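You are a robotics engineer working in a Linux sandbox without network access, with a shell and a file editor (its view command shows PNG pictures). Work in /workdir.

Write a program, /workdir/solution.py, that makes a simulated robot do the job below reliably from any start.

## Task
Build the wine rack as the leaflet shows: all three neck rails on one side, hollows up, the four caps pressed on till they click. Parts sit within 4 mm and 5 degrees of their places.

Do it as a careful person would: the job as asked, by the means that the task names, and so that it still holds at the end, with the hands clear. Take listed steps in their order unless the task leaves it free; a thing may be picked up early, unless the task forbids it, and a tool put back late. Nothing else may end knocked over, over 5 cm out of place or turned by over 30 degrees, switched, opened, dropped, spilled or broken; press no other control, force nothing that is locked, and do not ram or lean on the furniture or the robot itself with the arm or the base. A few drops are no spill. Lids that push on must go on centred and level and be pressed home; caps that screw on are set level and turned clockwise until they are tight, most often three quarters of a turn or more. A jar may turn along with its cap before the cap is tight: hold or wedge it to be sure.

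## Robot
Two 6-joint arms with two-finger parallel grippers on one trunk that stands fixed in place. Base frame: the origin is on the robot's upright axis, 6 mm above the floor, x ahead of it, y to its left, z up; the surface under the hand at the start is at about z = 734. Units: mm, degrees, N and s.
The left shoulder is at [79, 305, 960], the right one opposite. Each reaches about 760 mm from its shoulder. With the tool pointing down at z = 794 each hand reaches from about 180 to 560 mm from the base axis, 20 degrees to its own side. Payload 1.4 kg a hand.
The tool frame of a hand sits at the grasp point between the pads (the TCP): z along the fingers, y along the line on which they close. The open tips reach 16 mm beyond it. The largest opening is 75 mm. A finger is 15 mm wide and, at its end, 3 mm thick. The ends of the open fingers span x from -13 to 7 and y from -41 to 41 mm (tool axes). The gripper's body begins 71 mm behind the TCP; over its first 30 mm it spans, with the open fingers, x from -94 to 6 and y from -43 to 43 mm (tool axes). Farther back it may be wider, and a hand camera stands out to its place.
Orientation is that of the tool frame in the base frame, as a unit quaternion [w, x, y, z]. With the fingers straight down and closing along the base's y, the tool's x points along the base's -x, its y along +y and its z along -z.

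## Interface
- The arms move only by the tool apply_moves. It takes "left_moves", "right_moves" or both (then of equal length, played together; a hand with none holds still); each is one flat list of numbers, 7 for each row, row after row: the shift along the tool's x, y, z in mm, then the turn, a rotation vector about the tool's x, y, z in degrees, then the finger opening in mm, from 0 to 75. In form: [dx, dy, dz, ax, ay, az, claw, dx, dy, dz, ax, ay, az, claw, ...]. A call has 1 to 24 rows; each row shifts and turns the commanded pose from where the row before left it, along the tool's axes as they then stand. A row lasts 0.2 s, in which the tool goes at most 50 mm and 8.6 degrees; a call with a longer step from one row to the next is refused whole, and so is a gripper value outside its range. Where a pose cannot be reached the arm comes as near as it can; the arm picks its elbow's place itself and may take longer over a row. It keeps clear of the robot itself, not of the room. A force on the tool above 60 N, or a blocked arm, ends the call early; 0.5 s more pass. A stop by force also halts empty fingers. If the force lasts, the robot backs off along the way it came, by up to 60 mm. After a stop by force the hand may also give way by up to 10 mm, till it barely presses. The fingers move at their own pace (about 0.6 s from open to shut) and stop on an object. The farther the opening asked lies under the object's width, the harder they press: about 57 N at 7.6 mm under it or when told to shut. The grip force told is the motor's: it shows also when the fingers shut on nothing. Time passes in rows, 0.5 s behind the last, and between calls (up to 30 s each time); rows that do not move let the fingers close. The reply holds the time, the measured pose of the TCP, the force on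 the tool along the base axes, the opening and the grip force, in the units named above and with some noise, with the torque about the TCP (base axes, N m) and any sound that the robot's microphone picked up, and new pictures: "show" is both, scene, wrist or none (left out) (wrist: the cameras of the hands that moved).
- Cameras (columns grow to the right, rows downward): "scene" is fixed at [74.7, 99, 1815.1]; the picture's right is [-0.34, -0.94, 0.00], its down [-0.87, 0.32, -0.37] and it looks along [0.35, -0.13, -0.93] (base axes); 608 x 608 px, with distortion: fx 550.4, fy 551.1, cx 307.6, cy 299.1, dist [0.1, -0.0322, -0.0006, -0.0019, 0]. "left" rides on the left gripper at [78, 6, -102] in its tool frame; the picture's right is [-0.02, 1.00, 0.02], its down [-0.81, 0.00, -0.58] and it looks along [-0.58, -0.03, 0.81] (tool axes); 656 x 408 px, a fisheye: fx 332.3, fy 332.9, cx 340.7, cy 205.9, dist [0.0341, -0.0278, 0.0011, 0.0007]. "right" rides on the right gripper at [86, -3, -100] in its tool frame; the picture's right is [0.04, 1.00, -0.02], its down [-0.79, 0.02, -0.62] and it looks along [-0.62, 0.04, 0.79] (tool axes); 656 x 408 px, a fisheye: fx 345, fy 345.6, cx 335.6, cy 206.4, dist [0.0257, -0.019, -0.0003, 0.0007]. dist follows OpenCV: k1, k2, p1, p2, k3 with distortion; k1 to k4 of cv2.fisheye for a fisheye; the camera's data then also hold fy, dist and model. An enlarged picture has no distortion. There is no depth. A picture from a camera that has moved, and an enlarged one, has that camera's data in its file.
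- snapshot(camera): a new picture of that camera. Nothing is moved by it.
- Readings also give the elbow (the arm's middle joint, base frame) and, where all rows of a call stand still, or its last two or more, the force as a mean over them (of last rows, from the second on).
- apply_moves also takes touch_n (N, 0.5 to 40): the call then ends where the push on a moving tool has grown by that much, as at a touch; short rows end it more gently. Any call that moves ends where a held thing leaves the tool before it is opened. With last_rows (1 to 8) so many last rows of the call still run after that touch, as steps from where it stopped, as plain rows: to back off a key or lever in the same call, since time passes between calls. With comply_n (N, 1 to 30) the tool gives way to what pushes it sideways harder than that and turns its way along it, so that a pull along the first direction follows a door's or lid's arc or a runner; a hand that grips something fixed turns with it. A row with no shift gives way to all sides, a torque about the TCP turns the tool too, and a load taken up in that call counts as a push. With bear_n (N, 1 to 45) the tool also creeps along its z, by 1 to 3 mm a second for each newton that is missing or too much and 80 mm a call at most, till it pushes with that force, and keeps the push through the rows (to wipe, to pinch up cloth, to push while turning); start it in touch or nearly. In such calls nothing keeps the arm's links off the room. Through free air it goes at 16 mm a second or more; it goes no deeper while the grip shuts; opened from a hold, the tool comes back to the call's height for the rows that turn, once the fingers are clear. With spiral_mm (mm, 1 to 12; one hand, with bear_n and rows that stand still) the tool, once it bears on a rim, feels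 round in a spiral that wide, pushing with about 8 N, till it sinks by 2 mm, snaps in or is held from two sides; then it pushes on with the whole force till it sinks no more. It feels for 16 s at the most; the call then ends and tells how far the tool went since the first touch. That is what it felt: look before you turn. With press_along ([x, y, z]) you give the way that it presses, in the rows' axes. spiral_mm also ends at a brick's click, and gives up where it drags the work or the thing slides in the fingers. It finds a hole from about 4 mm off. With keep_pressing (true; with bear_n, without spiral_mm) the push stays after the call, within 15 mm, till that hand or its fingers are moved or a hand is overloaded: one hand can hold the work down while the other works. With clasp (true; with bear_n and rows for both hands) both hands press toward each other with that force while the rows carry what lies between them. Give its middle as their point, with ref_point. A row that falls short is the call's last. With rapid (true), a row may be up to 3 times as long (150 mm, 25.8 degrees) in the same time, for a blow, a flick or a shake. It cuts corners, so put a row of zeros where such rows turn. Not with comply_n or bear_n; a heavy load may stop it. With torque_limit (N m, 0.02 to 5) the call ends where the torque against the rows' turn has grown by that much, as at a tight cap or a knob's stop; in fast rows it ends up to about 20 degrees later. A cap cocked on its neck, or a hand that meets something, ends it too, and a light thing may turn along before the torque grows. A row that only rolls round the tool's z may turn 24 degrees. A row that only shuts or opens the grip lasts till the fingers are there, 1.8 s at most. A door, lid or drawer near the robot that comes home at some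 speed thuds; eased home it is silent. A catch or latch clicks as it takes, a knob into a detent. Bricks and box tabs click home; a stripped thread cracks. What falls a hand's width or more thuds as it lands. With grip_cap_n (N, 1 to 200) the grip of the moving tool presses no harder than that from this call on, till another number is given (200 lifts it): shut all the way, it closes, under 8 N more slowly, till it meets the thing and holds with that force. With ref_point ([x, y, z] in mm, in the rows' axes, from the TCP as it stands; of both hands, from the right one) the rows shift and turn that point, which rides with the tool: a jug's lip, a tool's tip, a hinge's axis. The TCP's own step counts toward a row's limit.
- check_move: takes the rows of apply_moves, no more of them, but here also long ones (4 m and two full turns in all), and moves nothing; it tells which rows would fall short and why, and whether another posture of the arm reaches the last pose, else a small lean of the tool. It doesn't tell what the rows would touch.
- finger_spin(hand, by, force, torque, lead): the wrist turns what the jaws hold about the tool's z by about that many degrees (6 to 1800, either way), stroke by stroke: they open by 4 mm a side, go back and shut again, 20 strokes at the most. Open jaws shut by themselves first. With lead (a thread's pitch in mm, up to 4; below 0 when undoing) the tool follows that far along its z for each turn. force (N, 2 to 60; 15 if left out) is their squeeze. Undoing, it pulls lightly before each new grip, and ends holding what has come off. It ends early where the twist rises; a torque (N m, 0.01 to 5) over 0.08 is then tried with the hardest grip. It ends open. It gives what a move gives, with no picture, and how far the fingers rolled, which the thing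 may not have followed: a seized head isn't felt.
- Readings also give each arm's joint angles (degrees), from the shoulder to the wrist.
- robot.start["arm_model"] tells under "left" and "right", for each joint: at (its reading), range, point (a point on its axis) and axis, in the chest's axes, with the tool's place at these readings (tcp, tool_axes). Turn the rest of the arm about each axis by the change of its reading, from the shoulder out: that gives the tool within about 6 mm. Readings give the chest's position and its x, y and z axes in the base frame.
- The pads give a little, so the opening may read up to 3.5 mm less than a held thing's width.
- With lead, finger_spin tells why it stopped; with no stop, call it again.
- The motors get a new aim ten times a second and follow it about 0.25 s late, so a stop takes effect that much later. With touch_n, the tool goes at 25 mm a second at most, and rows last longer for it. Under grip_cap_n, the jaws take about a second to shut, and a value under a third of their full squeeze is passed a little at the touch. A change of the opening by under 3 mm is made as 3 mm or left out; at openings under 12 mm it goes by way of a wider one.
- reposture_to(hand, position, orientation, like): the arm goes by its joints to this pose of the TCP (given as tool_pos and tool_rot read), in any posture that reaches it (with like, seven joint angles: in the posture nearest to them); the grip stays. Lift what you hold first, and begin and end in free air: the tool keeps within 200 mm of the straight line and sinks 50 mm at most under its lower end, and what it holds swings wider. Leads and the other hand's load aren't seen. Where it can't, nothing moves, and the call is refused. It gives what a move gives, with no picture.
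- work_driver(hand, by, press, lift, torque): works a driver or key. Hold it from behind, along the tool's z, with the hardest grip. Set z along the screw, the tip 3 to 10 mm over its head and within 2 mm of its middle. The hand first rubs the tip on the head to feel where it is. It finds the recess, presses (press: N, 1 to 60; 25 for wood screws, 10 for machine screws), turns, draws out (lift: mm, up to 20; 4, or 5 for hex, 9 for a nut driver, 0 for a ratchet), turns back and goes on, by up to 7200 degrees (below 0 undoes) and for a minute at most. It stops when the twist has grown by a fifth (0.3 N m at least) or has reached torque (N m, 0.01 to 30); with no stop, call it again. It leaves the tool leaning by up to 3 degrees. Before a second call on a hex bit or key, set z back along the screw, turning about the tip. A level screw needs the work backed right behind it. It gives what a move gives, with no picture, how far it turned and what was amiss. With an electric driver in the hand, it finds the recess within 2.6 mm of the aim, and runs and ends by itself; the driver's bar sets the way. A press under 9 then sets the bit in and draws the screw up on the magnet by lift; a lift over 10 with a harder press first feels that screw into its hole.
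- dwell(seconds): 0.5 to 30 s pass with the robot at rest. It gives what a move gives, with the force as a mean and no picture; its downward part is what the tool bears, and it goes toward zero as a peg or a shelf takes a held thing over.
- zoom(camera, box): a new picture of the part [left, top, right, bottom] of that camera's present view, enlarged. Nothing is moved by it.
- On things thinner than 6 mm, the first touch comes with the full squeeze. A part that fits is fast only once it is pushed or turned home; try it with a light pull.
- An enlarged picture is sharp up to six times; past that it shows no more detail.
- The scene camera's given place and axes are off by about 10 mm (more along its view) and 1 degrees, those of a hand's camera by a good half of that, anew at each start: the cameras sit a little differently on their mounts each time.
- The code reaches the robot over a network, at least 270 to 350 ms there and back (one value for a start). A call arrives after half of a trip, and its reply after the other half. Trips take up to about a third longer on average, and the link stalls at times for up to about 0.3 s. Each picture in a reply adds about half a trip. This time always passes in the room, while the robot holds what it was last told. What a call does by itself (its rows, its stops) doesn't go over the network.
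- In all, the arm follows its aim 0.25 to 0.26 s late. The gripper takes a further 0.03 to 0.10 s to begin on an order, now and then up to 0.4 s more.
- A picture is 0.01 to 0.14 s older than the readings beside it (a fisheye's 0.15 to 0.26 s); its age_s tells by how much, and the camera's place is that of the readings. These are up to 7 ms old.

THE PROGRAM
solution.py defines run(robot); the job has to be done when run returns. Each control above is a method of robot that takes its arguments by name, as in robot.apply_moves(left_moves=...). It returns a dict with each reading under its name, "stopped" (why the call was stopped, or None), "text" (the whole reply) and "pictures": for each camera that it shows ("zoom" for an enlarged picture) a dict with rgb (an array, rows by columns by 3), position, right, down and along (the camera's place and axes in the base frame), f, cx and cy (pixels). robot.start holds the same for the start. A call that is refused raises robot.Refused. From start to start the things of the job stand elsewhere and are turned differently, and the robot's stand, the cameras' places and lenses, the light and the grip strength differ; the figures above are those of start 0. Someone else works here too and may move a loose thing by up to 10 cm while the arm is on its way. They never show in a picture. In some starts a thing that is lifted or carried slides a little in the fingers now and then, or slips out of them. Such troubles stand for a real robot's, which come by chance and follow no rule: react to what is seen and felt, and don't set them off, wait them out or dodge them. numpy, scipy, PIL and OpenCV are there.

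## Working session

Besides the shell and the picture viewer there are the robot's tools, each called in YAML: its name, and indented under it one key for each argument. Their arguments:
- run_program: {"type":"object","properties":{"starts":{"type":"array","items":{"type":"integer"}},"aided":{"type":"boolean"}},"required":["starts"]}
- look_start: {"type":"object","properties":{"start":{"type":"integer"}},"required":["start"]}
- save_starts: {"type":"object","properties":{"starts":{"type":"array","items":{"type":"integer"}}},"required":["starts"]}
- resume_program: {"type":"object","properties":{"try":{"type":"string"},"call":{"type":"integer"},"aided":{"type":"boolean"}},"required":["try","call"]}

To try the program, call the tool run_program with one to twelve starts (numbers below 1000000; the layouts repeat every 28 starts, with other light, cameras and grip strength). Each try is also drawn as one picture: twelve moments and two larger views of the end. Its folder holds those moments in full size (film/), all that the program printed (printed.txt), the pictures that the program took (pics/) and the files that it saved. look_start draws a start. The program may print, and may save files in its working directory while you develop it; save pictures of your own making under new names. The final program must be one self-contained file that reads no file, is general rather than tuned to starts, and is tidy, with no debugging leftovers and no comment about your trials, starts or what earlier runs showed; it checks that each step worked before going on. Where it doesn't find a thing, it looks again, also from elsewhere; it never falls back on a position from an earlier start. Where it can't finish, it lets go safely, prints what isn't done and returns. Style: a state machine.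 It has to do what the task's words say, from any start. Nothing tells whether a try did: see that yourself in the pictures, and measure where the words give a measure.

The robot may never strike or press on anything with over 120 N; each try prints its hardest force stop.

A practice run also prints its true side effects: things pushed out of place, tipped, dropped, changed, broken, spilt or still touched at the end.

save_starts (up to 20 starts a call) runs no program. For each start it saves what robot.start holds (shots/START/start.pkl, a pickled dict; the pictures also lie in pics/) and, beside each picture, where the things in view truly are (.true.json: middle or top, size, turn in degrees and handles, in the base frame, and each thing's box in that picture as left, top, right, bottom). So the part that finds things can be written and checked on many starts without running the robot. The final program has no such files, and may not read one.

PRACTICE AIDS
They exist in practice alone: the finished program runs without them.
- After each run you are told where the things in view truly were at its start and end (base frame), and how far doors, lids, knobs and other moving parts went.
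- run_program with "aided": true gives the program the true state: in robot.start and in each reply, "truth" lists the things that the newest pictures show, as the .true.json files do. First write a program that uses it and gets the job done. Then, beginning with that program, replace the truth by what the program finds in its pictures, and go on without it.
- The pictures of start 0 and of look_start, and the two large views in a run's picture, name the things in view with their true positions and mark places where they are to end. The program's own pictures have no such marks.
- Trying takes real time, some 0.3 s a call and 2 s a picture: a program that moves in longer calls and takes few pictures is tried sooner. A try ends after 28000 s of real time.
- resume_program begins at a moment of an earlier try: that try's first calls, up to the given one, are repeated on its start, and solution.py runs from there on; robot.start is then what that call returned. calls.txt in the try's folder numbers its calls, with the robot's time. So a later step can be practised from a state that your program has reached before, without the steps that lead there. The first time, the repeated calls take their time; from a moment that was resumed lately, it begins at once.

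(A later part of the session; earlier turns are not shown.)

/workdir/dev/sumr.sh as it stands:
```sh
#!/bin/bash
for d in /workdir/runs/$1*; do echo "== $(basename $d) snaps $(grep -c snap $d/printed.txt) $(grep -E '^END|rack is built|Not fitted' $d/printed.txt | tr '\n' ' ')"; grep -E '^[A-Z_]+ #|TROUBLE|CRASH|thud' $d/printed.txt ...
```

run_program:
  starts: [245,239,242,246,250,251,252,253,254,255]

```text
start 245: the program ran to its end; ended at 1806 s after 740 calls; force stops 0; side effects: none; picture: runs/044_start245/film.png
truly, at the start (base frame, mm): wine rack base middle [342.0, 223.0, 778.0], turned -180.0 degrees; neck rail middle [337.0, 609.0, 758.0], turned 100.0 degrees; bottle rail middle [385.0, 593.0, 758.0], turned -83.0 degrees; rack upright middle [401.0, 20.0, 810.0], turned 118.0 degrees; rack upright middle [422.0, -8.0, 810.0], turned 134.0 degrees; rack upright middle [425.0, -78.0, 810.0], turned -8.0 degrees; rack upright middle [426.0, -116.0, 810.0], turned 46.0 degrees; neck rail middle [235.0, 586.0, 758.0], turned -69.0 degrees; bottle rail middle [180.0, 583.0, 758.0], turned 108.0 degrees; rack upright middle [477.0, 21.0, 810.0], turned -148.0 degrees; rack upright middle [469.0, -36.0, 810.0], turned 63.0 degrees; rack upright middle [485.0, -69.0, 810.0], turned -160.0 degrees; rack upright middle [478.0, -107.0, 810.0], turned 155.0 degrees; neck rail middle [304.0, 535.0, 758.0], turned -81.0 degrees; bottle rail middle [461.0, 606.0, 758.0], turned -73.0 degrees; side tie middle [267.0, -175.0, 748.0], turned -75.0 degrees
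truly, at the end (base frame, mm): wine rack base middle [359.0, 232.0, 778.0], turned -149.0 degrees; neck rail middle [398.0, 167.0, 972.0], turned 31.0 degrees; bottle rail middle [320.0, 297.0, 874.0], turned -149.0 degrees; rack upright middle [411.0, 352.0, 852.0], turned -176.0 degrees; rack upright middle [489.0, 222.0, 852.0], turned 145.0 degrees; rack upright middle [307.0, 112.0, 852.0], turned -37.0 degrees; rack upright middle [229.0, 242.0, 852.0], turned 87.0 degrees; neck rail middle [398.0, 167.0, 874.0], turned -149.0 degrees; bottle rail middle [320.0, 297.0, 972.0], turned 31.0 degrees; rack upright middle [489.0, 222.0, 950.0], turned -132.0 degrees; rack upright middle [410.0, 352.0, 950.0], turned 108.0 degrees; rack upright middle [308.0, 112.0, 950.0], turned 165.0 degrees; rack upright middle [229.0, 242.0, 950.0], turned -161.0 degrees; neck rail middle [398.0, 167.0, 775.0], turned -149.0 degrees; bottle rail middle [320.0, 297.0, 775.0], turned -149.0 degrees; side tie middle [269.0, 177.0, 994.0], turned -59.0 degrees

start 239: the program ran to its end; ended at 1960 s after 774 calls; force stops 0; side effects: none; picture: runs/044_start239/film.png
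truly, at the start (base frame, mm): wine rack base middle [427.0, 40.0, 774.0], turned 83.0 degrees; neck rail middle [604.0, 400.0, 752.0], turned -79.0 degrees; bottle rail middle [472.0, 404.0, 752.0], turned -95.0 degrees; rack upright middle [470.0, -166.0, 809.0], turned 147.0 degrees; rack upright middle [492.0, -197.0, 809.0], turned -163.0 degrees; rack upright middle [476.0, -249.0, 809.0], turned 155.0 degrees; rack upright middle [463.0, -319.0, 809.0], turned -102.0 degrees; neck rail middle [340.0, 377.0, 752.0], turned -94.0 degrees; bottle rail middle [535.0, 377.0, 752.0], turned -91.0 degrees; rack upright middle [530.0, -150.0, 809.0], turned -109.0 degrees; rack upright middle [533.0, -198.0, 809.0], turned 33.0 degrees; rack upright middle [543.0, -296.0, 809.0], turned 79.0 degrees; rack upright middle [537.0, -354.0, 809.0], turned -155.0 degrees; neck rail middle [421.0, 385.0, 752.0], turned -99.0 degrees; bottle rail middle [286.0, 406.0, 752.0], turned -99.0 degrees; side tie middle [349.0, -217.0, 740.0], turned 60.0 degrees
truly, at the end (base frame, mm): wine rack base middle [379.0, 55.0, 774.0], turned 108.0 degrees; neck rail middle [458.0, 82.0, 988.0], turned 108.0 degrees; bottle rail middle [300.0, 28.0, 988.0], turned 108.0 degrees; rack upright middle [422.0, 193.0, 855.0], turned -169.0 degrees; rack upright middle [496.0, -29.0, 855.0], turned -138.0 degrees; rack upright middle [337.0, -82.0, 855.0], turned -60.0 degrees; neck rail middle [459.0, 82.0, 879.0], turned 108.0 degrees; bottle rail middle [300.0, 29.0, 879.0], turned 108.0 degrees; rack upright middle [495.0, -29.0, 964.0], turned -102.0 degrees; rack upright middle [422.0, 193.0, 964.0], turned 72.0 degrees; rack upright middle [263.0, 139.0, 964.0], turned 159.0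 degrees; neck rail middle [459.0, 82.0, 771.0], turned 108.0 degrees; bottle rail middle [300.0, 29.0, 771.0], turned 108.0 degrees; side tie middle [342.0, 166.0, 1012.0], turned 19.0 degrees; side tie middle [416.0, -56.0, 1012.0], turned -161.0 degrees; end cap middle [495.0, -29.0, 1030.0], turned 52.0 degrees

start 242: the program ran to its end; ended at 1919 s after 762 calls; force stops 0; side effects: none; picture: runs/044_start242/film.png
truly, at the start (base frame, mm): wine rack base middle [430.0, 109.0, 769.0], turned -88.0 degrees; neck rail middle [533.0, 414.0, 749.0], turned 68.0 degrees; bottle rail middle [456.0, 435.0, 749.0], turned -106.0 degrees; rack upright middle [504.0, -105.0, 803.0], turned 152.0 degrees; rack upright middle [485.0, -179.0, 803.0], turned -126.0 degrees; rack upright middle [494.0, -232.0, 803.0], turned 9.0 degrees; rack upright middle [475.0, -263.0, 803.0], turned -93.0 degrees; neck rail middle [343.0, 435.0, 749.0], turned -95.0 degrees; bottle rail middle [609.0, 345.0, 749.0], turned -96.0 degrees; rack upright middle [558.0, -118.0, 803.0], turned -173.0 degrees; rack upright middle [535.0, -152.0, 803.0], turned -151.0 degrees; rack upright middle [546.0, -198.0, 803.0], turned -125.0 degrees; rack upright middle [546.0, -280.0, 803.0], turned 86.0 degrees; neck rail middle [392.0, 416.0, 749.0], turned -95.0 degrees; bottle rail middle [278.0, 383.0, 749.0], turned -99.0 degrees; side tie middle [253.0, -180.0, 738.0], turned -98.0 degrees
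truly, at the end (base frame, mm): wine rack base middle [353.0, 106.0, 769.0], turned -78.0 degrees; neck rail middle [431.0, 122.0, 974.0], turned -78.0 degrees; bottle rail middle [276.0, 88.0, 974.0], turned 102.0 degrees; rack upright middle [455.0, 14.0, 847.0], turned 170.0 degrees; rack upright middle [251.0, 198.0, 847.0], turned -84.0 degrees; rack upright middle [299.0, -20.0, 847.0], turned 47.0 degrees; rack upright middle [407.0, 232.0, 847.0], turned -33.0 degrees; neck rail middle [431.0, 123.0, 870.0], turned 102.0 degrees; bottle rail middle [275.0, 88.0, 766.0], turned 103.0 degrees; rack upright middle [455.0, 13.0, 951.0], turned -157.0 degrees; rack upright middle [407.0, 232.0, 951.0], turned -102.0 degrees; rack upright middle [252.0, 198.0, 951.0], turned -76.0 degrees; rack upright middle [299.0, -21.0, 951.0], turned 124.0 degrees; neck rail middle [431.0, 123.0, 766.0], turned 102.0 degrees; bottle rail middle [275.0, 89.0, 870.0], turned 103.0 degrees; side tie middle [329.0, 214.0, 997.0], turned 12.0 degrees

start 246: the program ran to its end; ended at 2037 s after 797 calls; force stops 0; side effects: none; picture: runs/044_start246/film.png
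truly, at the start (base frame, mm): wine rack base middle [474.0, 76.0, 770.0], turned -2.0 degrees; neck rail middle [294.0, 236.0, 751.0], turned -93.0 degrees; bottle rail middle [533.0, 403.0, 751.0], turned -96.0 degrees; rack upright middle [448.0, -122.0, 802.0], turned 92.0 degrees; rack upright middle [444.0, -179.0, 802.0], turned -91.0 degrees; rack upright middle [475.0, -201.0, 802.0], turned -42.0 degrees; rack upright middle [448.0, -260.0, 802.0], turned -146.0 degrees; neck rail middle [649.0, 378.0, 751.0], turned 73.0 degrees; bottle rail middle [582.0, 338.0, 751.0], turned -111.0 degrees; rack upright middle [501.0, -116.0, 802.0], turned -130.0 degrees; rack upright middle [503.0, -151.0, 802.0], turned -133.0 degrees; rack upright middle [518.0, -233.0, 802.0], turned -115.0 degrees; rack upright middle [509.0, -292.0, 802.0], turned -93.0 degrees; neck rail middle [470.0, 361.0, 751.0], turned 93.0 degrees; bottle rail middle [416.0, 417.0, 751.0], turned 90.0 degrees; side tie middle [252.0, -356.0, 740.0], turned -104.0 degrees
truly, at the end (base frame, mm): wine rack base middle [395.0, 106.0, 770.0], turned -38.0 degrees; neck rail middle [350.0, 47.0, 962.0], turned -38.0 degrees; bottle rail middle [441.0, 165.0, 768.0], turned 142.0 degrees; rack upright middle [524.0, 101.0, 843.0], turned 119.0 degrees; rack upright middle [358.0, 229.0, 843.0], turned -50.0 degrees; rack upright middle [432.0, -18.0, 843.0], turned -9.0 degrees; rack upright middle [266.0, 110.0, 843.0], turned -99.0 degrees; neck rail middle [349.0, 46.0, 768.0], turned -38.0 degrees; bottle rail middle [441.0, 165.0, 865.0], turned 142.0 degrees; rack upright middle [524.0, 100.0, 941.0], turned -109.0 degrees; rack upright middle [358.0, 229.0, 941.0], turned -101.0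 degrees; rack upright middle [432.0, -18.0, 941.0], turned -75.0 degrees; rack upright middle [267.0, 111.0, 941.0], turned -44.0 degrees; neck rail middle [349.0, 46.0, 865.0], turned -38.0 degrees; bottle rail middle [441.0, 165.0, 962.0], turned -38.0 degrees; side tie middle [478.0, 42.0, 984.0], turned 52.0 degrees

start 250: the program ran to its end; ended at 1842 s after 723 calls; force stops 0; side effects: none; picture: runs/044_start250/film.png
truly, at the start (base frame, mm): wine rack base middle [427.0, 146.0, 771.0], turned -72.0 degrees; neck rail middle [164.0, 364.0, 749.0], turned -79.0 degrees; bottle rail middle [229.0, 434.0, 749.0], turned 106.0 degrees; rack upright middle [445.0, -96.0, 808.0], turned -95.0 degrees; rack upright middle [473.0, -133.0, 808.0], turned -143.0 degrees; rack upright middle [506.0, -218.0, 808.0], turned 81.0 degrees; rack upright middle [538.0, -244.0, 808.0], turned 39.0 degrees; neck rail middle [332.0, 475.0, 749.0], turned 102.0 degrees; bottle rail middle [388.0, 473.0, 749.0], turned -73.0 degrees; rack upright middle [500.0, -43.0, 808.0], turned 88.0 degrees; rack upright middle [521.0, -85.0, 808.0], turned -42.0 degrees; rack upright middle [546.0, -169.0, 808.0], turned -176.0 degrees; rack upright middle [589.0, -227.0, 808.0], turned -129.0 degrees; neck rail middle [278.0, 457.0, 749.0], turned -74.0 degrees; bottle rail middle [456.0, 560.0, 749.0], turned -69.0 degrees; side tie middle [256.0, -88.0, 737.0], turned -76.0 degrees
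truly, at the end (base frame, mm): wine rack base middle [371.0, 149.0, 771.0], turned -48.0 degrees; neck rail middle [435.0, 206.0, 879.0], turned 132.0 degrees; bottle rail middle [308.0, 92.0, 768.0], turned 132.0 degrees; rack upright middle [354.0, 295.0, 855.0], turned -69.0 degrees; rack upright middle [515.0, 117.0, 855.0], turned 128.0 degrees; neck rail middle [435.0, 206.0, 768.0], turned -48.0 degrees; bottle rail middle [307.0, 91.0, 991.0], turned 132.0 degrees; rack upright middle [354.0, 295.0, 966.0], turned 146.0 degrees; rack upright middle [515.0, 117.0, 966.0], turned -13.0 degrees; neck rail middle [434.0, 206.0, 991.0], turned 132.0 degrees; bottle rail middle [307.0, 91.0, 879.0], turned 132.0 degrees; side tie middle [290.0, 237.0, 1015.0], turned 42.0 degrees; side tie middle [451.0, 60.0, 1015.0], turned -138.0 degrees; end cap middle [388.0, 2.0, 1034.0], turned 107.0 degrees; end cap middle [515.0, 117.0, 1034.0], turned 137.0 degrees; end cap middle [227.0, 180.0, 1034.0], turned 86.0 degrees

start 251: the program ran to its end; ended at 1810 s after 731 calls; force stops 0; side effects: none; picture: runs/044_start251/film.png
truly, at the start (base frame, mm): wine rack base middle [450.0, 179.0, 785.0], turned -62.0 degrees; neck rail middle [263.0, 466.0, 765.0], turned -76.0 degrees; bottle rail middle [426.0, 466.0, 765.0], turned -91.0 degrees; rack upright middle [456.0, -41.0, 817.0], turned -105.0 degrees; rack upright middle [466.0, -88.0, 817.0], turned -62.0 degrees; rack upright middle [485.0, -122.0, 817.0], turned -123.0 degrees; rack upright middle [500.0, -174.0, 817.0], turned -24.0 degrees; neck rail middle [226.0, 374.0, 765.0], turned 96.0 degrees; bottle rail middle [382.0, 498.0, 765.0], turned -87.0 degrees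; rack upright middle [522.0, 0.0, 817.0], turned 168.0 degrees; rack upright middle [518.0, -45.0, 817.0], turned 126.0 degrees; rack upright middle [566.0, -91.0, 817.0], turned -77.0 degrees; rack upright middle [559.0, -182.0, 817.0], turned 110.0 degrees; neck rail middle [322.0, 489.0, 765.0], turned 104.0 degrees; bottle rail middle [525.0, 514.0, 765.0], turned -71.0 degrees; side tie middle [262.0, -29.0, 755.0], turned 95.0 degrees
truly, at the end (base frame, mm): wine rack base middle [397.0, 154.0, 785.0], turned -56.0 degrees; neck rail middle [460.0, 196.0, 980.0], turned 124.0 degrees; bottle rail middle [333.0, 112.0, 980.0], turned 124.0 degrees; rack upright middle [401.0, 285.0, 859.0], turned -41.0 degrees; rack upright middle [274.0, 201.0, 859.0], turned -18.0 degrees; rack upright middle [519.0, 108.0, 859.0], turned -111.0 degrees; rack upright middle [392.0, 23.0, 859.0], turned 3.0 degrees; neck rail middle [460.0, 197.0, 782.0], turned 124.0 degrees; bottle rail middle [333.0, 112.0, 881.0], turned 124.0 degrees; rack upright middle [401.0, 285.0, 958.0], turned -139.0 degrees; rack upright middle [274.0, 201.0, 958.0], turned 165.0 degrees; rack upright middle [519.0, 107.0, 958.0], turned -59.0 degrees; rack upright middle [392.0, 23.0, 958.0], turned 134.0 degrees; neck rail middle [461.0, 196.0, 881.0], turned -56.0 degrees; bottle rail middle [333.0, 112.0, 782.0], turned 124.0 degrees; side tie middle [337.0, 243.0, 1002.0], turned -147.0 degrees

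start 252: the program ran to its end; ended at 1914 s after 745 calls; force stops 0; side effects: none; picture: runs/044_start252/film.png
truly, at the start (base frame, mm): wine rack base middle [449.0, -85.0, 769.0], turned 171.0 degrees; neck rail middle [327.0, 251.0, 750.0], turned 79.0 degrees; bottle rail middle [525.0, 303.0, 750.0], turned -109.0 degrees; rack upright middle [361.0, -239.0, 801.0], turned -77.0 degrees; rack upright middle [336.0, -273.0, 801.0], turned -86.0 degrees; rack upright middle [312.0, -302.0, 801.0], turned 180.0 degrees; rack upright middle [288.0, -358.0, 801.0], turned 76.0 degrees; neck rail middle [419.0, 295.0, 750.0], turned -114.0 degrees; bottle rail middle [455.0, 265.0, 750.0], turned 66.0 degrees; rack upright middle [400.0, -264.0, 801.0], turned 81.0 degrees; rack upright middle [379.0, -312.0, 801.0], turned 131.0 degrees; rack upright middle [367.0, -349.0, 801.0], turned 162.0 degrees; rack upright middle [348.0, -384.0, 801.0], turned 164.0 degrees; neck rail middle [561.0, 239.0, 750.0], turned 76.0 degrees; bottle rail middle [595.0, 126.0, 750.0], turned -105.0 degrees; side tie middle [201.0, -264.0, 739.0], turned -105.0 degrees
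truly, at the end (base frame, mm): wine rack base middle [384.0, -27.0, 769.0], turned 146.0 degrees; neck rail middle [427.0, 35.0, 766.0], turned 146.0 degrees; bottle rail middle [342.0, -89.0, 962.0], turned 145.0 degrees; rack upright middle [428.0, -149.0, 843.0], turned -93.0 degrees; rack upright middle [514.0, -25.0, 843.0], turned -48.0 degrees; rack upright middle [340.0, 94.0, 843.0], turned 175.0 degrees; rack upright middle [255.0, -29.0, 843.0], turned 140.0 degrees; neck rail middle [427.0, 35.0, 962.0], turned 146.0 degrees; bottle rail middle [342.0, -89.0, 766.0], turned -35.0 degrees; rack upright middle [514.0, -24.0, 940.0], turned 98.0 degrees; rack upright middle [428.0, -148.0, 940.0], turned 149.0 degrees; rack upright middle [341.0, 94.0, 940.0], turned -124.0 degrees; rack upright middle [255.0, -29.0, 940.0], turned -142.0 degrees; neck rail middle [427.0, 35.0, 864.0], turned -34.0 degrees; bottle rail middle [342.0, -89.0, 864.0], turned 145.0 degrees; side tie middle [471.0, -87.0, 983.0], turned -125.0 degrees

start 253: the program ran to its end; ended at 1988 s after 785 calls; force stops 0; side effects: none; picture: runs/044_start253/film.png
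truly, at the start (base frame, mm): wine rack base middle [611.0, 2.0, 783.0], turned -168.0 degrees; neck rail middle [216.0, 456.0, 763.0], turned -80.0 degrees; bottle rail middle [544.0, 390.0, 763.0], turned -85.0 degrees; rack upright middle [353.0, -178.0, 816.0], turned 172.0 degrees; rack upright middle [363.0, -260.0, 816.0], turned -17.0 degrees; rack upright middle [391.0, -280.0, 816.0], turned -90.0 degrees; rack upright middle [401.0, -338.0, 816.0], turned 118.0 degrees; neck rail middle [421.0, 199.0, 763.0], turned -18.0 degrees; bottle rail middle [369.0, 379.0, 763.0], turned -91.0 degrees; rack upright middle [410.0, -192.0, 816.0], turned -103.0 degrees; rack upright middle [438.0, -214.0, 816.0], turned 86.0 degrees; rack upright middle [437.0, -280.0, 816.0], turned 152.0 degrees; rack upright middle [457.0, -314.0, 816.0], turned -26.0 degrees; neck rail middle [458.0, 357.0, 763.0], turned 96.0 degrees; bottle rail middle [499.0, 387.0, 763.0], turned -82.0 degrees; side tie middle [220.0, -184.0, 752.0], turned 88.0 degrees
truly, at the end (base frame, mm): wine rack base middle [364.0, 14.0, 783.0], turned 164.0 degrees; neck rail middle [342.0, -61.0, 780.0], turned 164.0 degrees; bottle rail middle [384.0, 89.0, 983.0], turned -16.0 degrees; rack upright middle [280.0, 119.0, 859.0], turned -152.0 degrees; rack upright middle [490.0, 60.0, 859.0], turned 50.0 degrees; rack upright middle [237.0, -32.0, 859.0], turned -26.0 degrees; rack upright middle [448.0, -90.0, 859.0], turned 155.0 degrees; neck rail middle [342.0, -61.0, 983.0], turned -16.0 degrees; bottle rail middle [385.0, 89.0, 881.0], turned 164.0 degrees; rack upright middle [490.0, 60.0, 960.0], turned -80.0 degrees; rack upright middle [447.0, -90.0, 960.0], turned 107.0 degrees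; rack upright middle [279.0, 118.0, 960.0], turned -155.0 degrees; rack upright middle [237.0, -31.0, 960.0], turned 82.0 degrees; neck rail middle [343.0, -61.0, 881.0], turned 164.0 degrees; bottle rail middle [385.0, 89.0, 780.0], turned 164.0 degrees; side tie middle [258.0, 43.0, 1005.0], turned 74.0 degrees

start 254: the program ran to its end; ended at 1770 s after 718 calls; force stops 0; side effects: none; picture: runs/044_start254/film.png
truly, at the start (base frame, mm): wine rack base middle [447.0, 75.0, 784.0], turned 176.0 degrees; neck rail middle [523.0, 392.0, 763.0], turned -101.0 degrees; bottle rail middle [398.0, 377.0, 763.0], turned 73.0 degrees; rack upright middle [387.0, -149.0, 817.0], turned -114.0 degrees; rack upright middle [401.0, -186.0, 817.0], turned -117.0 degrees; rack upright middle [390.0, -233.0, 817.0], turned 42.0 degrees; rack upright middle [348.0, -294.0, 817.0], turned 21.0 degrees; neck rail middle [346.0, 482.0, 763.0], turned 88.0 degrees; bottle rail middle [468.0, 407.0, 763.0], turned -98.0 degrees; rack upright middle [459.0, -148.0, 817.0], turned -19.0 degrees; rack upright middle [429.0, -212.0, 817.0], turned -39.0 degrees; rack upright middle [436.0, -247.0, 817.0], turned 77.0 degrees; rack upright middle [410.0, -299.0, 817.0], turned 140.0 degrees; neck rail middle [579.0, 366.0, 763.0], turned -102.0 degrees; bottle rail middle [612.0, 322.0, 763.0], turned -103.0 degrees; side tie middle [264.0, -216.0, 752.0], turned -99.0 degrees
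truly, at the end (base frame, mm): wine rack base middle [364.0, 79.0, 784.0], turned 167.0 degrees; neck rail middle [346.0, 2.0, 781.0], turned 167.0 degrees; bottle rail middle [382.0, 155.0, 781.0], turned -13.0 degrees; rack upright middle [490.0, 130.0, 861.0], turned -72.0 degrees; rack upright middle [453.0, -23.0, 861.0], turned -44.0 degrees; rack upright middle [275.0, 181.0, 861.0], turned 91.0 degrees; rack upright middle [239.0, 27.0, 861.0], turned 72.0 degrees; neck rail middle [346.0, 2.0, 883.0], turned -13.0 degrees; bottle rail middle [382.0, 155.0, 883.0], turned 166.0 degrees; rack upright middle [453.0, -23.0, 963.0], turned -9.0 degrees; rack upright middle [490.0, 130.0, 963.0], turned -4.0 degrees; rack upright middle [275.0, 181.0, 963.0], turned 71.0 degrees; rack upright middle [239.0, 28.0, 963.0], turned -158.0 degrees; neck rail middle [346.0, 2.0, 986.0], turned 167.0 degrees; bottle rail middle [383.0, 156.0, 986.0], turned 167.0 degrees; side tie middle [472.0, 53.0, 1008.0], turned -104.0 degrees

start 255: the program ran to its end; ended at 1763 s after 709 calls; force stops 0; side effects: none; picture: runs/044_start255/film.png
truly, at the start (base frame, mm): wine rack base middle [399.0, 99.0, 769.0], turned 86.0 degrees; neck rail middle [540.0, 396.0, 749.0], turned -86.0 degrees; bottle rail middle [318.0, 395.0, 749.0], turned -95.0 degrees; rack upright middle [449.0, -105.0, 801.0], turned 99.0 degrees; rack upright middle [469.0, -206.0, 801.0], turned -171.0 degrees; rack upright middle [495.0, -248.0, 801.0], turned -61.0 degrees; rack upright middle [511.0, -285.0, 801.0], turned 78.0 degrees; neck rail middle [440.0, 461.0, 749.0], turned -91.0 degrees; bottle rail middle [495.0, 453.0, 749.0], turned -86.0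 degrees; rack upright middle [506.0, -103.0, 801.0], turned -146.0 degrees; rack upright middle [524.0, -185.0, 801.0], turned -80.0 degrees; rack upright middle [552.0, -230.0, 801.0], turned 167.0 degrees; rack upright middle [568.0, -263.0, 801.0], turned -142.0 degrees; neck rail middle [367.0, 398.0, 749.0], turned -95.0 degrees; bottle rail middle [231.0, 416.0, 749.0], turned -88.0 degrees; side tie middle [335.0, -190.0, 738.0], turned 25.0 degrees
truly, at the end (base frame, mm): wine rack base middle [335.0, 75.0, 769.0], turned 105.0 degrees; neck rail middle [408.0, 95.0, 964.0], turned -75.0 degrees; bottle rail middle [261.0, 55.0, 865.0], turned 105.0 degrees; rack upright middle [437.0, -8.0, 843.0], turned 121.0 degrees; rack upright middle [233.0, 158.0, 843.0], turned -125.0 degrees; rack upright middle [289.0, -48.0, 843.0], turned -29.0 degrees; rack upright middle [380.0, 198.0, 843.0], turned 131.0 degrees; neck rail middle [408.0, 95.0, 865.0], turned 105.0 degrees; bottle rail middle [261.0, 54.0, 964.0], turned 105.0 degrees; rack upright middle [436.0, -8.0, 942.0], turned -130.0 degrees; rack upright middle [289.0, -49.0, 942.0], turned -45.0 degrees; rack upright middle [380.0, 198.0, 942.0], turned -139.0 degrees; rack upright middle [233.0, 158.0, 942.0], turned -81.0 degrees; neck rail middle [408.0, 95.0, 766.0], turned 105.0 degrees; bottle rail middle [261.0, 54.0, 766.0], turned 105.0 degrees; side tie middle [363.0, -28.0, 986.0], turned 15.0 degrees
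```

```bash
cd /workdir; cp dev/final_044.py solution.py; bash dev/sumr.sh 044 130 10; grep -c '^CHECK' runs/044*/printed.txt runs/041*/printed.txt | grep -v ':0'
```

```text
== 044_start239 snaps 4 The rack is built. END t2869 cpu176 
== 044_start242 snaps 4 The rack is built. END t2857 cpu179 
CHOOSE #607 done 16 t2081 
SEARCH #607 done 16 t2081 
== 044_start245 snaps 4 The rack is built. END t2704 cpu175 
== 044_start246 snaps 4 The rack is built. END t3046 cpu211 
CHOOSE #148 done 0 t707 
SEARCH #148 done 0 t707 
== 044_start250 snaps 4 The rack is built. END t2562 cpu170 
== 044_start251 snaps 4 The rack is built. END t2777 cpu180 
GRASP #94 done 0 t517 
TROUBLE the cap does not show between the fingers ['grasp', 'straddle']
CHOOSE #100 done 0 t537 
SEARCH #100 done 0 t537 
== 044_start252 snaps 4 The rack is built. END t2864 cpu174 
CHOOSE #706 done 19 t2631 
SEARCH #706 done 19 t2631 
== 044_start253 snaps 4 The rack is built. END t3041 cpu192 
== 044_start254 snaps 4 The rack is built. END t2770 cpu157 
== 044_start255 snaps 4 The rack is built. END t3091 cpu185 
CHOOSE #103 done 0 t522 
SEARCH #103 done 0 t522 
CARRY #332 done 7 t1222 
TROUBLE stopped in row 10 (left hand): the held thing left the tool; the commanded pose is now the measured one ['carry', 'travel'
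CHOOSE #336 done 7 t1238 
SEARCH #336 done 7 t1238 
runs/041_start234/printed.txt:1
runs/041_start237/printed.txt:1
```

```bash
cd /workdir; (cat dev/final_042.py; echo; echo; cat dev/debug_tail.py) > solution.py
```

```text
(no output)
```

run_program:
  starts: [239,242,246,250,256,257,258,259,260,261]

```text
start 239: the program ran to its end; ended at 1881 s after 759 calls; force stops 0; side effects: none; picture: runs/045_start239/film.png
truly, at the start (base frame, mm): wine rack base middle [427.0, 40.0, 774.0], turned 83.0 degrees; neck rail middle [604.0, 400.0, 752.0], turned -79.0 degrees; bottle rail middle [472.0, 404.0, 752.0], turned -95.0 degrees; rack upright middle [470.0, -166.0, 809.0], turned 147.0 degrees; rack upright middle [492.0, -197.0, 809.0], turned -163.0 degrees; rack upright middle [476.0, -249.0, 809.0], turned 155.0 degrees; rack upright middle [463.0, -319.0, 809.0], turned -102.0 degrees; neck rail middle [340.0, 377.0, 752.0], turned -94.0 degrees; bottle rail middle [535.0, 377.0, 752.0], turned -91.0 degrees; rack upright middle [530.0, -150.0, 809.0], turned -109.0 degrees; rack upright middle [533.0, -198.0, 809.0], turned 33.0 degrees; rack upright middle [543.0, -296.0, 809.0], turned 79.0 degrees; rack upright middle [537.0, -354.0, 809.0], turned -155.0 degrees; neck rail middle [421.0, 385.0, 752.0], turned -99.0 degrees; bottle rail middle [286.0, 406.0, 752.0], turned -99.0 degrees; side tie middle [349.0, -217.0, 740.0], turned 60.0 degrees
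truly, at the end (base frame, mm): wine rack base middle [393.0, 59.0, 774.0], turned 110.0 degrees; neck rail middle [471.0, 86.0, 988.0], turned -71.0 degrees; bottle rail middle [314.0, 30.0, 988.0], turned 110.0 degrees; rack upright middle [432.0, 197.0, 855.0], turned -169.0 degrees; rack upright middle [511.0, -24.0, 855.0], turned -129.0 degrees; rack upright middle [353.0, -79.0, 855.0], turned -63.0 degrees; neck rail middle [471.0, 86.0, 879.0], turned 110.0 degrees; bottle rail middle [314.0, 31.0, 879.0], turned 110.0 degrees; rack upright middle [510.0, -24.0, 964.0], turned -101.0 degrees; rack upright middle [432.0, 196.0, 964.0], turned 77.0 degrees; rack upright middle [275.0, 140.0, 964.0], turned 151.0 degrees; rack upright middle [353.0, -80.0, 964.0], turned -121.0 degrees; neck rail middle [472.0, 86.0, 771.0], turned 110.0 degrees; bottle rail middle [314.0, 31.0, 771.0], turned 110.0 degrees; side tie middle [354.0, 168.0, 1012.0], turned -160.0 degrees; side tie middle [432.0, -52.0, 1012.0], turned -160.0 degrees

start 242: the program ran to its end; ended at 1836 s after 751 calls; force stops 0; side effects: none; picture: runs/045_start242/film.png
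truly, at the start (base frame, mm): wine rack base middle [430.0, 109.0, 769.0], turned -88.0 degrees; neck rail middle [533.0, 414.0, 749.0], turned 68.0 degrees; bottle rail middle [456.0, 435.0, 749.0], turned -106.0 degrees; rack upright middle [504.0, -105.0, 803.0], turned 152.0 degrees; rack upright middle [485.0, -179.0, 803.0], turned -126.0 degrees; rack upright middle [494.0, -232.0, 803.0], turned 9.0 degrees; rack upright middle [475.0, -263.0, 803.0], turned -93.0 degrees; neck rail middle [343.0, 435.0, 749.0], turned -95.0 degrees; bottle rail middle [609.0, 345.0, 749.0], turned -96.0 degrees; rack upright middle [558.0, -118.0, 803.0], turned -173.0 degrees; rack upright middle [535.0, -152.0, 803.0], turned -151.0 degrees; rack upright middle [546.0, -198.0, 803.0], turned -125.0 degrees; rack upright middle [546.0, -280.0, 803.0], turned 86.0 degrees; neck rail middle [392.0, 416.0, 749.0], turned -95.0 degrees; bottle rail middle [278.0, 383.0, 749.0], turned -99.0 degrees; side tie middle [253.0, -180.0, 738.0], turned -98.0 degrees
truly, at the end (base frame, mm): wine rack base middle [346.0, 109.0, 769.0], turned -72.0 degrees; neck rail middle [421.0, 133.0, 974.0], turned -72.0 degrees; bottle rail middle [270.0, 85.0, 974.0], turned 108.0 degrees; rack upright middle [456.0, 27.0, 847.0], turned -180.0 degrees; rack upright middle [236.0, 192.0, 847.0], turned -77.0 degrees; rack upright middle [303.0, -21.0, 847.0], turned 52.0 degrees; rack upright middle [388.0, 240.0, 847.0], turned -24.0 degrees; neck rail middle [422.0, 134.0, 870.0], turned 108.0 degrees; bottle rail middle [270.0, 85.0, 766.0], turned -72.0 degrees; rack upright middle [387.0, 240.0, 951.0], turned -119.0 degrees; rack upright middle [236.0, 191.0, 951.0], turned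 -120.0 degrees; rack upright middle [455.0, 26.0, 951.0], turned -88.0 degrees; rack upright middle [304.0, -22.0, 951.0], turned 129.0 degrees; neck rail middle [422.0, 133.0, 766.0], turned 108.0 degrees; bottle rail middle [269.0, 85.0, 870.0], turned 108.0 degrees; side tie middle [312.0, 215.0, 997.0], turned 18.0 degrees

start 246: the program ran to its end; ended at 1972 s after 764 calls; force stops 0; side effects: none; picture: runs/045_start246/film.png
truly, at the start (base frame, mm): wine rack base middle [474.0, 76.0, 770.0], turned -2.0 degrees; neck rail middle [294.0, 236.0, 751.0], turned -93.0 degrees; bottle rail middle [533.0, 403.0, 751.0], turned -96.0 degrees; rack upright middle [448.0, -122.0, 802.0], turned 92.0 degrees; rack upright middle [444.0, -179.0, 802.0], turned -91.0 degrees; rack upright middle [475.0, -201.0, 802.0], turned -42.0 degrees; rack upright middle [448.0, -260.0, 802.0], turned -146.0 degrees; neck rail middle [649.0, 378.0, 751.0], turned 73.0 degrees; bottle rail middle [582.0, 338.0, 751.0], turned -111.0 degrees; rack upright middle [501.0, -116.0, 802.0], turned -130.0 degrees; rack upright middle [503.0, -151.0, 802.0], turned -133.0 degrees; rack upright middle [518.0, -233.0, 802.0], turned -115.0 degrees; rack upright middle [509.0, -292.0, 802.0], turned -93.0 degrees; neck rail middle [470.0, 361.0, 751.0], turned 93.0 degrees; bottle rail middle [416.0, 417.0, 751.0], turned 90.0 degrees; side tie middle [252.0, -356.0, 740.0], turned -104.0 degrees
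truly, at the end (base frame, mm): wine rack base middle [382.0, 93.0, 770.0], turned -42.0 degrees; neck rail middle [333.0, 38.0, 962.0], turned -42.0 degrees; bottle rail middle [432.0, 150.0, 865.0], turned 138.0 degrees; rack upright middle [511.0, 80.0, 843.0], turned 105.0 degrees; rack upright middle [354.0, 219.0, 843.0], turned -50.0 degrees; rack upright middle [411.0, -32.0, 843.0], turned -18.0 degrees; rack upright middle [254.0, 108.0, 843.0], turned -93.0 degrees; neck rail middle [332.0, 38.0, 768.0], turned 138.0 degrees; bottle rail middle [432.0, 150.0, 962.0], turned 138.0 degrees; rack upright middle [511.0, 80.0, 941.0], turned -72.0 degrees; rack upright middle [354.0, 219.0, 941.0], turned -90.0 degrees; rack upright middle [411.0, -32.0, 941.0], turned -80.0 degrees; rack upright middle [254.0, 108.0, 941.0], turned -43.0 degrees; neck rail middle [333.0, 38.0, 865.0], turned -42.0 degrees; bottle rail middle [432.0, 150.0, 768.0], turned -42.0 degrees; side tie middle [461.0, 24.0, 984.0], turned 49.0 degrees

start 250: the program ran to its end; ended at 1990 s after 765 calls; force stops 0; side effects: none; picture: runs/045_start250/film.png
truly, at the start (base frame, mm): wine rack base middle [427.0, 146.0, 771.0], turned -72.0 degrees; neck rail middle [164.0, 364.0, 749.0], turned -79.0 degrees; bottle rail middle [229.0, 434.0, 749.0], turned 106.0 degrees; rack upright middle [445.0, -96.0, 808.0], turned -95.0 degrees; rack upright middle [473.0, -133.0, 808.0], turned -143.0 degrees; rack upright middle [506.0, -218.0, 808.0], turned 81.0 degrees; rack upright middle [538.0, -244.0, 808.0], turned 39.0 degrees; neck rail middle [332.0, 475.0, 749.0], turned 102.0 degrees; bottle rail middle [388.0, 473.0, 749.0], turned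 -73.0 degrees; rack upright middle [500.0, -43.0, 808.0], turned 88.0 degrees; rack upright middle [521.0, -85.0, 808.0], turned -42.0 degrees; rack upright middle [546.0, -169.0, 808.0], turned -176.0 degrees; rack upright middle [589.0, -227.0, 808.0], turned -129.0 degrees; neck rail middle [278.0, 457.0, 749.0], turned -74.0 degrees; bottle rail middle [456.0, 560.0, 749.0], turned -69.0 degrees; side tie middle [256.0, -88.0, 737.0], turned -76.0 degrees
truly, at the end (base frame, mm): wine rack base middle [362.0, 146.0, 771.0], turned -75.0 degrees; neck rail middle [445.0, 170.0, 768.0], turned 105.0 degrees; bottle rail middle [280.0, 124.0, 768.0], turned 105.0 degrees; rack upright middle [413.0, 285.0, 855.0], turned -46.0 degrees; rack upright middle [312.0, 8.0, 855.0], turned -130.0 degrees; rack upright middle [248.0, 239.0, 855.0], turned 158.0 degrees; rack upright middle [477.0, 54.0, 855.0], turned 84.0 degrees; neck rail middle [445.0, 170.0, 991.0], turned -75.0 degrees; bottle rail middle [280.0, 124.0, 991.0], turned 105.0 degrees; rack upright middle [413.0, 285.0, 966.0], turned 122.0 degrees; rack upright middle [477.0, 54.0, 966.0], turned -14.0 degrees; rack upright middle [312.0, 8.0, 966.0], turned -137.0 degrees; rack upright middle [247.0, 239.0, 966.0], turned -69.0 degrees; neck rail middle [445.0, 169.0, 879.0], turned 105.0 degrees; bottle rail middle [280.0, 124.0, 879.0], turned 105.0 degrees; side tie middle [330.0, 262.0, 1015.0], turned 15.0 degrees

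start 256: the program ran to its end; ended at 2079 s after 832 calls; force stops 0; side effects: none; picture: runs/045_start256/film.png
truly, at the start (base frame, mm): wine rack base middle [421.0, 178.0, 773.0], turned -4.0 degrees; neck rail middle [314.0, 458.0, 751.0], turned -101.0 degrees; bottle rail middle [510.0, 455.0, 751.0], turned -102.0 degrees; rack upright middle [473.0, -35.0, 807.0], turned -32.0 degrees; rack upright middle [480.0, -77.0, 807.0], turned 158.0 degrees; rack upright middle [448.0, -135.0, 807.0], turned -48.0 degrees; rack upright middle [439.0, -214.0, 807.0], turned 141.0 degrees; neck rail middle [392.0, 481.0, 751.0], turned -103.0 degrees; bottle rail middle [577.0, 446.0, 751.0], turned -90.0 degrees; rack upright middle [546.0, -61.0, 807.0], turned -101.0 degrees; rack upright middle [541.0, -98.0, 807.0], turned -37.0 degrees; rack upright middle [511.0, -187.0, 807.0], turned 108.0 degrees; rack upright middle [508.0, -243.0, 807.0], turned 8.0 degrees; neck rail middle [461.0, 441.0, 751.0], turned -100.0 degrees; bottle rail middle [656.0, 555.0, 751.0], turned 81.0 degrees; side tie middle [357.0, 25.0, 740.0], turned -177.0 degrees
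truly, at the end (base frame, mm): wine rack base middle [391.0, 115.0, 773.0], turned 24.0 degrees; neck rail middle [425.0, 41.0, 770.0], turned -156.0 degrees; bottle rail middle [358.0, 189.0, 980.0], turned -156.0 degrees; rack upright middle [461.0, 236.0, 852.0], turned -7.0 degrees; rack upright middle [528.0, 88.0, 852.0], turned 170.0 degrees; rack upright middle [254.0, 142.0, 852.0], turned -22.0 degrees; neck rail middle [425.0, 42.0, 875.0], turned -156.0 degrees; bottle rail middle [358.0, 189.0, 770.0], turned 24.0 degrees; rack upright middle [461.0, 236.0, 957.0], turned -101.0 degrees; rack upright middle [528.0, 88.0, 957.0], turned -23.0 degrees; rack upright middle [254.0, 142.0, 957.0], turned 158.0 degrees; rack upright middle [321.0, -6.0, 957.0], turned 37.0 degrees; neck rail middle [424.0, 41.0, 980.0], turned 25.0 degrees; bottle rail middle [358.0, 189.0, 875.0], turned 24.0 degrees; side tie middle [288.0, 68.0, 1004.0], turned -66.0 degrees; side tie middle [494.0, 162.0, 1004.0], turned -66.0 degrees

start 257: the program ran to its end; ended at 2005 s after 790 calls; force stops 0; side effects: none; picture: runs/045_start257/film.png
truly, at the start (base frame, mm): wine rack base middle [404.0, 93.0, 789.0], turned -97.0 degrees; neck rail middle [555.0, 404.0, 767.0], turned -108.0 degrees; bottle rail middle [423.0, 389.0, 767.0], turned -99.0 degrees; rack upright middle [439.0, -90.0, 824.0], turned 7.0 degrees; rack upright middle [427.0, -170.0, 824.0], turned -41.0 degrees; rack upright middle [431.0, -207.0, 824.0], turned -179.0 degrees; rack upright middle [434.0, -278.0, 824.0], turned 165.0 degrees; neck rail middle [487.0, 404.0, 767.0], turned -103.0 degrees; bottle rail middle [310.0, 458.0, 767.0], turned -88.0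 degrees; rack upright middle [479.0, -107.0, 824.0], turned 122.0 degrees; rack upright middle [505.0, -185.0, 824.0], turned -144.0 degrees; rack upright middle [506.0, -223.0, 824.0], turned -121.0 degrees; rack upright middle [492.0, -298.0, 824.0], turned -135.0 degrees; neck rail middle [377.0, 447.0, 767.0], turned -97.0 degrees; bottle rail middle [238.0, 416.0, 767.0], turned -91.0 degrees; side tie middle [200.0, -206.0, 755.0], turned 88.0 degrees
truly, at the end (base frame, mm): wine rack base middle [365.0, 90.0, 789.0], turned -69.0 degrees; neck rail middle [444.0, 120.0, 1005.0], turned 111.0 degrees; bottle rail middle [286.0, 60.0, 1005.0], turned 111.0 degrees; rack upright middle [245.0, 171.0, 871.0], turned 14.0 degrees; rack upright middle [486.0, 10.0, 871.0], turned 142.0 degrees; rack upright middle [328.0, -50.0, 871.0], turned -149.0 degrees; neck rail middle [444.0, 120.0, 785.0], turned 111.0 degrees; bottle rail middle [287.0, 61.0, 895.0], turned 111.0 degrees; rack upright middle [486.0, 9.0, 980.0], turned -105.0 degrees; rack upright middle [244.0, 171.0, 980.0], turned -71.0 degrees; rack upright middle [328.0, -50.0, 980.0], turned -78.0 degrees; neck rail middle [444.0, 120.0, 895.0], turned 111.0 degrees; bottle rail middle [287.0, 61.0, 785.0], turned 111.0 degrees; side tie middle [407.0, -21.0, 1029.0], turned 21.0 degrees; side tie middle [323.0, 200.0, 1029.0], turned 21.0 degrees; end cap middle [328.0, -50.0, 1047.0], turned 54.0 degrees

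start 258: the program ran to its end; ended at 1719 s after 695 calls; force stops 0; side effects: none; picture: runs/045_start258/film.png
truly, at the start (base frame, mm): wine rack base middle [470.0, -3.0, 780.0], turned -11.0 degrees; neck rail middle [570.0, 337.0, 761.0], turned -89.0 degrees; bottle rail middle [301.0, 263.0, 761.0], turned 87.0 degrees; rack upright middle [490.0, -221.0, 811.0], turned 133.0 degrees; rack upright middle [491.0, -267.0, 811.0], turned 29.0 degrees; rack upright middle [528.0, -345.0, 811.0], turned -147.0 degrees; rack upright middle [553.0, -364.0, 811.0], turned 168.0 degrees; neck rail middle [414.0, 353.0, 761.0], turned -89.0 degrees; bottle rail middle [356.0, 315.0, 761.0], turned 85.0 degrees; rack upright middle [541.0, -217.0, 811.0], turned 26.0 degrees; rack upright middle [551.0, -276.0, 811.0], turned 105.0 degrees; rack upright middle [561.0, -320.0, 811.0], turned 25.0 degrees; rack upright middle [605.0, -333.0, 811.0], turned -167.0 degrees; neck rail middle [626.0, 315.0, 761.0], turned 87.0 degrees; bottle rail middle [499.0, 330.0, 761.0], turned -98.0 degrees; side tie middle [275.0, -207.0, 750.0], turned -100.0 degrees
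truly, at the end (base frame, mm): wine rack base middle [382.0, -25.0, 780.0], turned -53.0 degrees; neck rail middle [442.0, 19.0, 873.0], turned 127.0 degrees; bottle rail middle [322.0, -69.0, 777.0], turned 126.0 degrees; rack upright middle [384.0, -152.0, 852.0], turned 43.0 degrees; rack upright middle [503.0, -64.0, 852.0], turned -85.0 degrees; rack upright middle [380.0, 103.0, 852.0], turned -106.0 degrees; neck rail middle [441.0, 19.0, 969.0], turned 126.0 degrees; bottle rail middle [323.0, -68.0, 873.0], turned -54.0 degrees; rack upright middle [380.0, 102.0, 948.0], turned 57.0 degrees; rack upright middle [503.0, -64.0, 948.0], turned -127.0 degrees; neck rail middle [441.0, 20.0, 777.0], turned 127.0 degrees; bottle rail middle [322.0, -69.0, 969.0], turned 126.0 degrees; side tie middle [321.0, 58.0, 991.0], turned -143.0 degrees; side tie middle [443.0, -109.0, 991.0], turned 36.0 degrees; end cap middle [384.0, -152.0, 1006.0], turned 26.0 degrees; end cap middle [261.0, 14.0, 1006.0], turned 157.0 degrees

start 259: the program ran to its end; ended at 1967 s after 783 calls; force stops 0; side effects: none; picture: runs/045_start259/film.png
truly, at the start (base frame, mm): wine rack base middle [518.0, -16.0, 779.0], turned -99.0 degrees; neck rail middle [606.0, 265.0, 757.0], turned 85.0 degrees; bottle rail middle [406.0, 261.0, 757.0], turned 87.0 degrees; rack upright middle [459.0, -223.0, 813.0], turned 126.0 degrees; rack upright middle [441.0, -258.0, 813.0], turned 168.0 degrees; rack upright middle [414.0, -312.0, 813.0], turned -86.0 degrees; rack upright middle [405.0, -362.0, 813.0], turned -148.0 degrees; neck rail middle [488.0, 323.0, 757.0], turned -105.0 degrees; bottle rail middle [663.0, 257.0, 757.0], turned -91.0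 degrees; rack upright middle [516.0, -245.0, 813.0], turned -110.0 degrees; rack upright middle [484.0, -272.0, 813.0], turned -23.0 degrees; rack upright middle [452.0, -351.0, 813.0], turned 42.0 degrees; rack upright middle [432.0, -385.0, 813.0], turned 132.0 degrees; neck rail middle [528.0, 285.0, 757.0], turned 70.0 degrees; bottle rail middle [724.0, 115.0, 757.0], turned -124.0 degrees; side tie middle [294.0, -155.0, 746.0], turned -106.0 degrees
truly, at the end (base frame, mm): wine rack base middle [441.0, -15.0, 779.0], turned -72.0 degrees; neck rail middle [518.0, 10.0, 986.0], turned -72.0 degrees; bottle rail middle [365.0, -40.0, 881.0], turned 108.0 degrees; rack upright middle [483.0, 118.0, 858.0], turned -145.0 degrees; rack upright middle [400.0, -148.0, 858.0], turned -53.0 degrees; rack upright middle [554.0, -98.0, 858.0], turned -94.0 degrees; neck rail middle [518.0, 10.0, 881.0], turned 108.0 degrees; bottle rail middle [365.0, -41.0, 986.0], turned -72.0 degrees; rack upright middle [553.0, -98.0, 963.0], turned -1.0 degrees; rack upright middle [483.0, 117.0, 963.0], turned -173.0 degrees; neck rail middle [518.0, 10.0, 776.0], turned -72.0 degrees; bottle rail middle [365.0, -41.0, 776.0], turned 108.0 degrees; side tie middle [406.0, 92.0, 1009.0], turned -162.0 degrees; side tie middle [476.0, -123.0, 1009.0], turned -162.0 degrees; end cap middle [483.0, 117.0, 1027.0], turned -79.0 degrees; end cap middle [400.0, -148.0, 1027.0], turned 102.0 degrees

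start 260: the program ran to its end; ended at 2210 s after 873 calls; force stops 0; side effects: none; picture: runs/045_start260/film.png
truly, at the start (base frame, mm): wine rack base middle [465.0, 35.0, 778.0], turned 72.0 degrees; neck rail middle [398.0, 382.0, 756.0], turned 70.0 degrees; bottle rail middle [573.0, 328.0, 756.0], turned -103.0 degrees; rack upright middle [430.0, -175.0, 813.0], turned 135.0 degrees; rack upright middle [408.0, -243.0, 813.0], turned 124.0 degrees; rack upright middle [398.0, -283.0, 813.0], turned 6.0 degrees; rack upright middle [420.0, -353.0, 813.0], turned 110.0 degrees; neck rail middle [705.0, 360.0, 756.0], turned -105.0 degrees; bottle rail middle [625.0, 302.0, 756.0], turned -110.0 degrees; rack upright middle [478.0, -184.0, 813.0], turned -93.0 degrees; rack upright middle [475.0, -222.0, 813.0], turned -139.0 degrees; rack upright middle [465.0, -290.0, 813.0], turned -110.0 degrees; rack upright middle [449.0, -375.0, 813.0], turned -81.0 degrees; neck rail middle [437.0, 358.0, 756.0], turned 70.0 degrees; bottle rail middle [498.0, 349.0, 756.0], turned 72.0 degrees; side tie middle [283.0, -165.0, 744.0], turned -93.0 degrees
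truly, at the end (base frame, mm): wine rack base middle [414.0, 44.0, 778.0], turned 107.0 degrees; neck rail middle [494.0, 68.0, 883.0], turned -73.0 degrees; bottle rail middle [334.0, 19.0, 992.0], turned 107.0 degrees; rack upright middle [528.0, -43.0, 859.0], turned 130.0 degrees; rack upright middle [459.0, 180.0, 859.0], turned 54.0 degrees; rack upright middle [300.0, 131.0, 859.0], turned -144.0 degrees; neck rail middle [494.0, 68.0, 992.0], turned 107.0 degrees; bottle rail middle [334.0, 20.0, 883.0], turned 107.0 degrees; rack upright middle [459.0, 180.0, 968.0], turned -61.0 degrees; rack upright middle [528.0, -44.0, 968.0], turned -130.0 degrees; rack upright middle [300.0, 131.0, 968.0], turned -50.0 degrees; neck rail middle [494.0, 68.0, 775.0], turned -73.0 degrees; bottle rail middle [334.0, 20.0, 775.0], turned -73.0 degrees; side tie middle [380.0, 155.0, 1016.0], turned 17.0 degrees; side tie middle [448.0, -68.0, 1016.0], turned -163.0 degrees; end cap middle [300.0, 131.0, 1034.0], turned -50.0 degrees

start 261: the program ran to its end; ended at 2015 s after 803 calls; force stops 0; side effects: none; picture: runs/045_start261/film.png
truly, at the start (base frame, mm): wine rack base middle [427.0, 83.0, 779.0], turned -23.0 degrees; neck rail middle [373.0, 376.0, 757.0], turned -93.0 degrees; bottle rail middle [519.0, 365.0, 757.0], turned -105.0 degrees; rack upright middle [440.0, -146.0, 813.0], turned 118.0 degrees; rack upright middle [410.0, -204.0, 813.0], turned 142.0 degrees; rack upright middle [407.0, -303.0, 813.0], turned -157.0 degrees; rack upright middle [409.0, -340.0, 813.0], turned -117.0 degrees; neck rail middle [424.0, 376.0, 757.0], turned -97.0 degrees; bottle rail middle [586.0, 345.0, 757.0], turned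 -105.0 degrees; rack upright middle [480.0, -179.0, 813.0], turned 111.0 degrees; rack upright middle [485.0, -224.0, 813.0], turned -157.0 degrees; rack upright middle [468.0, -273.0, 813.0], turned 114.0 degrees; rack upright middle [453.0, -348.0, 813.0], turned -65.0 degrees; neck rail middle [469.0, 376.0, 757.0], turned -99.0 degrees; bottle rail middle [655.0, 314.0, 757.0], turned -98.0 degrees; side tie middle [562.0, -328.0, 746.0], turned -95.0 degrees
truly, at the end (base frame, mm): wine rack base middle [380.0, 29.0, 779.0], turned -67.0 degrees; neck rail middle [456.0, 61.0, 775.0], turned 113.0 degrees; bottle rail middle [305.0, -3.0, 882.0], turned 113.0 degrees; rack upright middle [500.0, -45.0, 858.0], turned 129.0 degrees; rack upright middle [411.0, 166.0, 858.0], turned 175.0 degrees; rack upright middle [350.0, -109.0, 858.0], turned -125.0 degrees; rack upright middle [261.0, 102.0, 858.0], turned 10.0 degrees; neck rail middle [456.0, 61.0, 882.0], turned 113.0 degrees; bottle rail middle [306.0, -4.0, 988.0], turned 113.0 degrees; rack upright middle [500.0, -44.0, 964.0], turned 140.0 degrees; rack upright middle [411.0, 166.0, 964.0], turned -122.0 degrees; rack upright middle [261.0, 102.0, 964.0], turned 172.0 degrees; rack upright middle [350.0, -109.0, 964.0], turned -23.0 degrees; neck rail middle [455.0, 61.0, 988.0], turned 113.0 degrees; bottle rail middle [306.0, -4.0, 775.0], turned 113.0 degrees; side tie middle [425.0, -77.0, 1011.0], turned -157.0 degrees
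```

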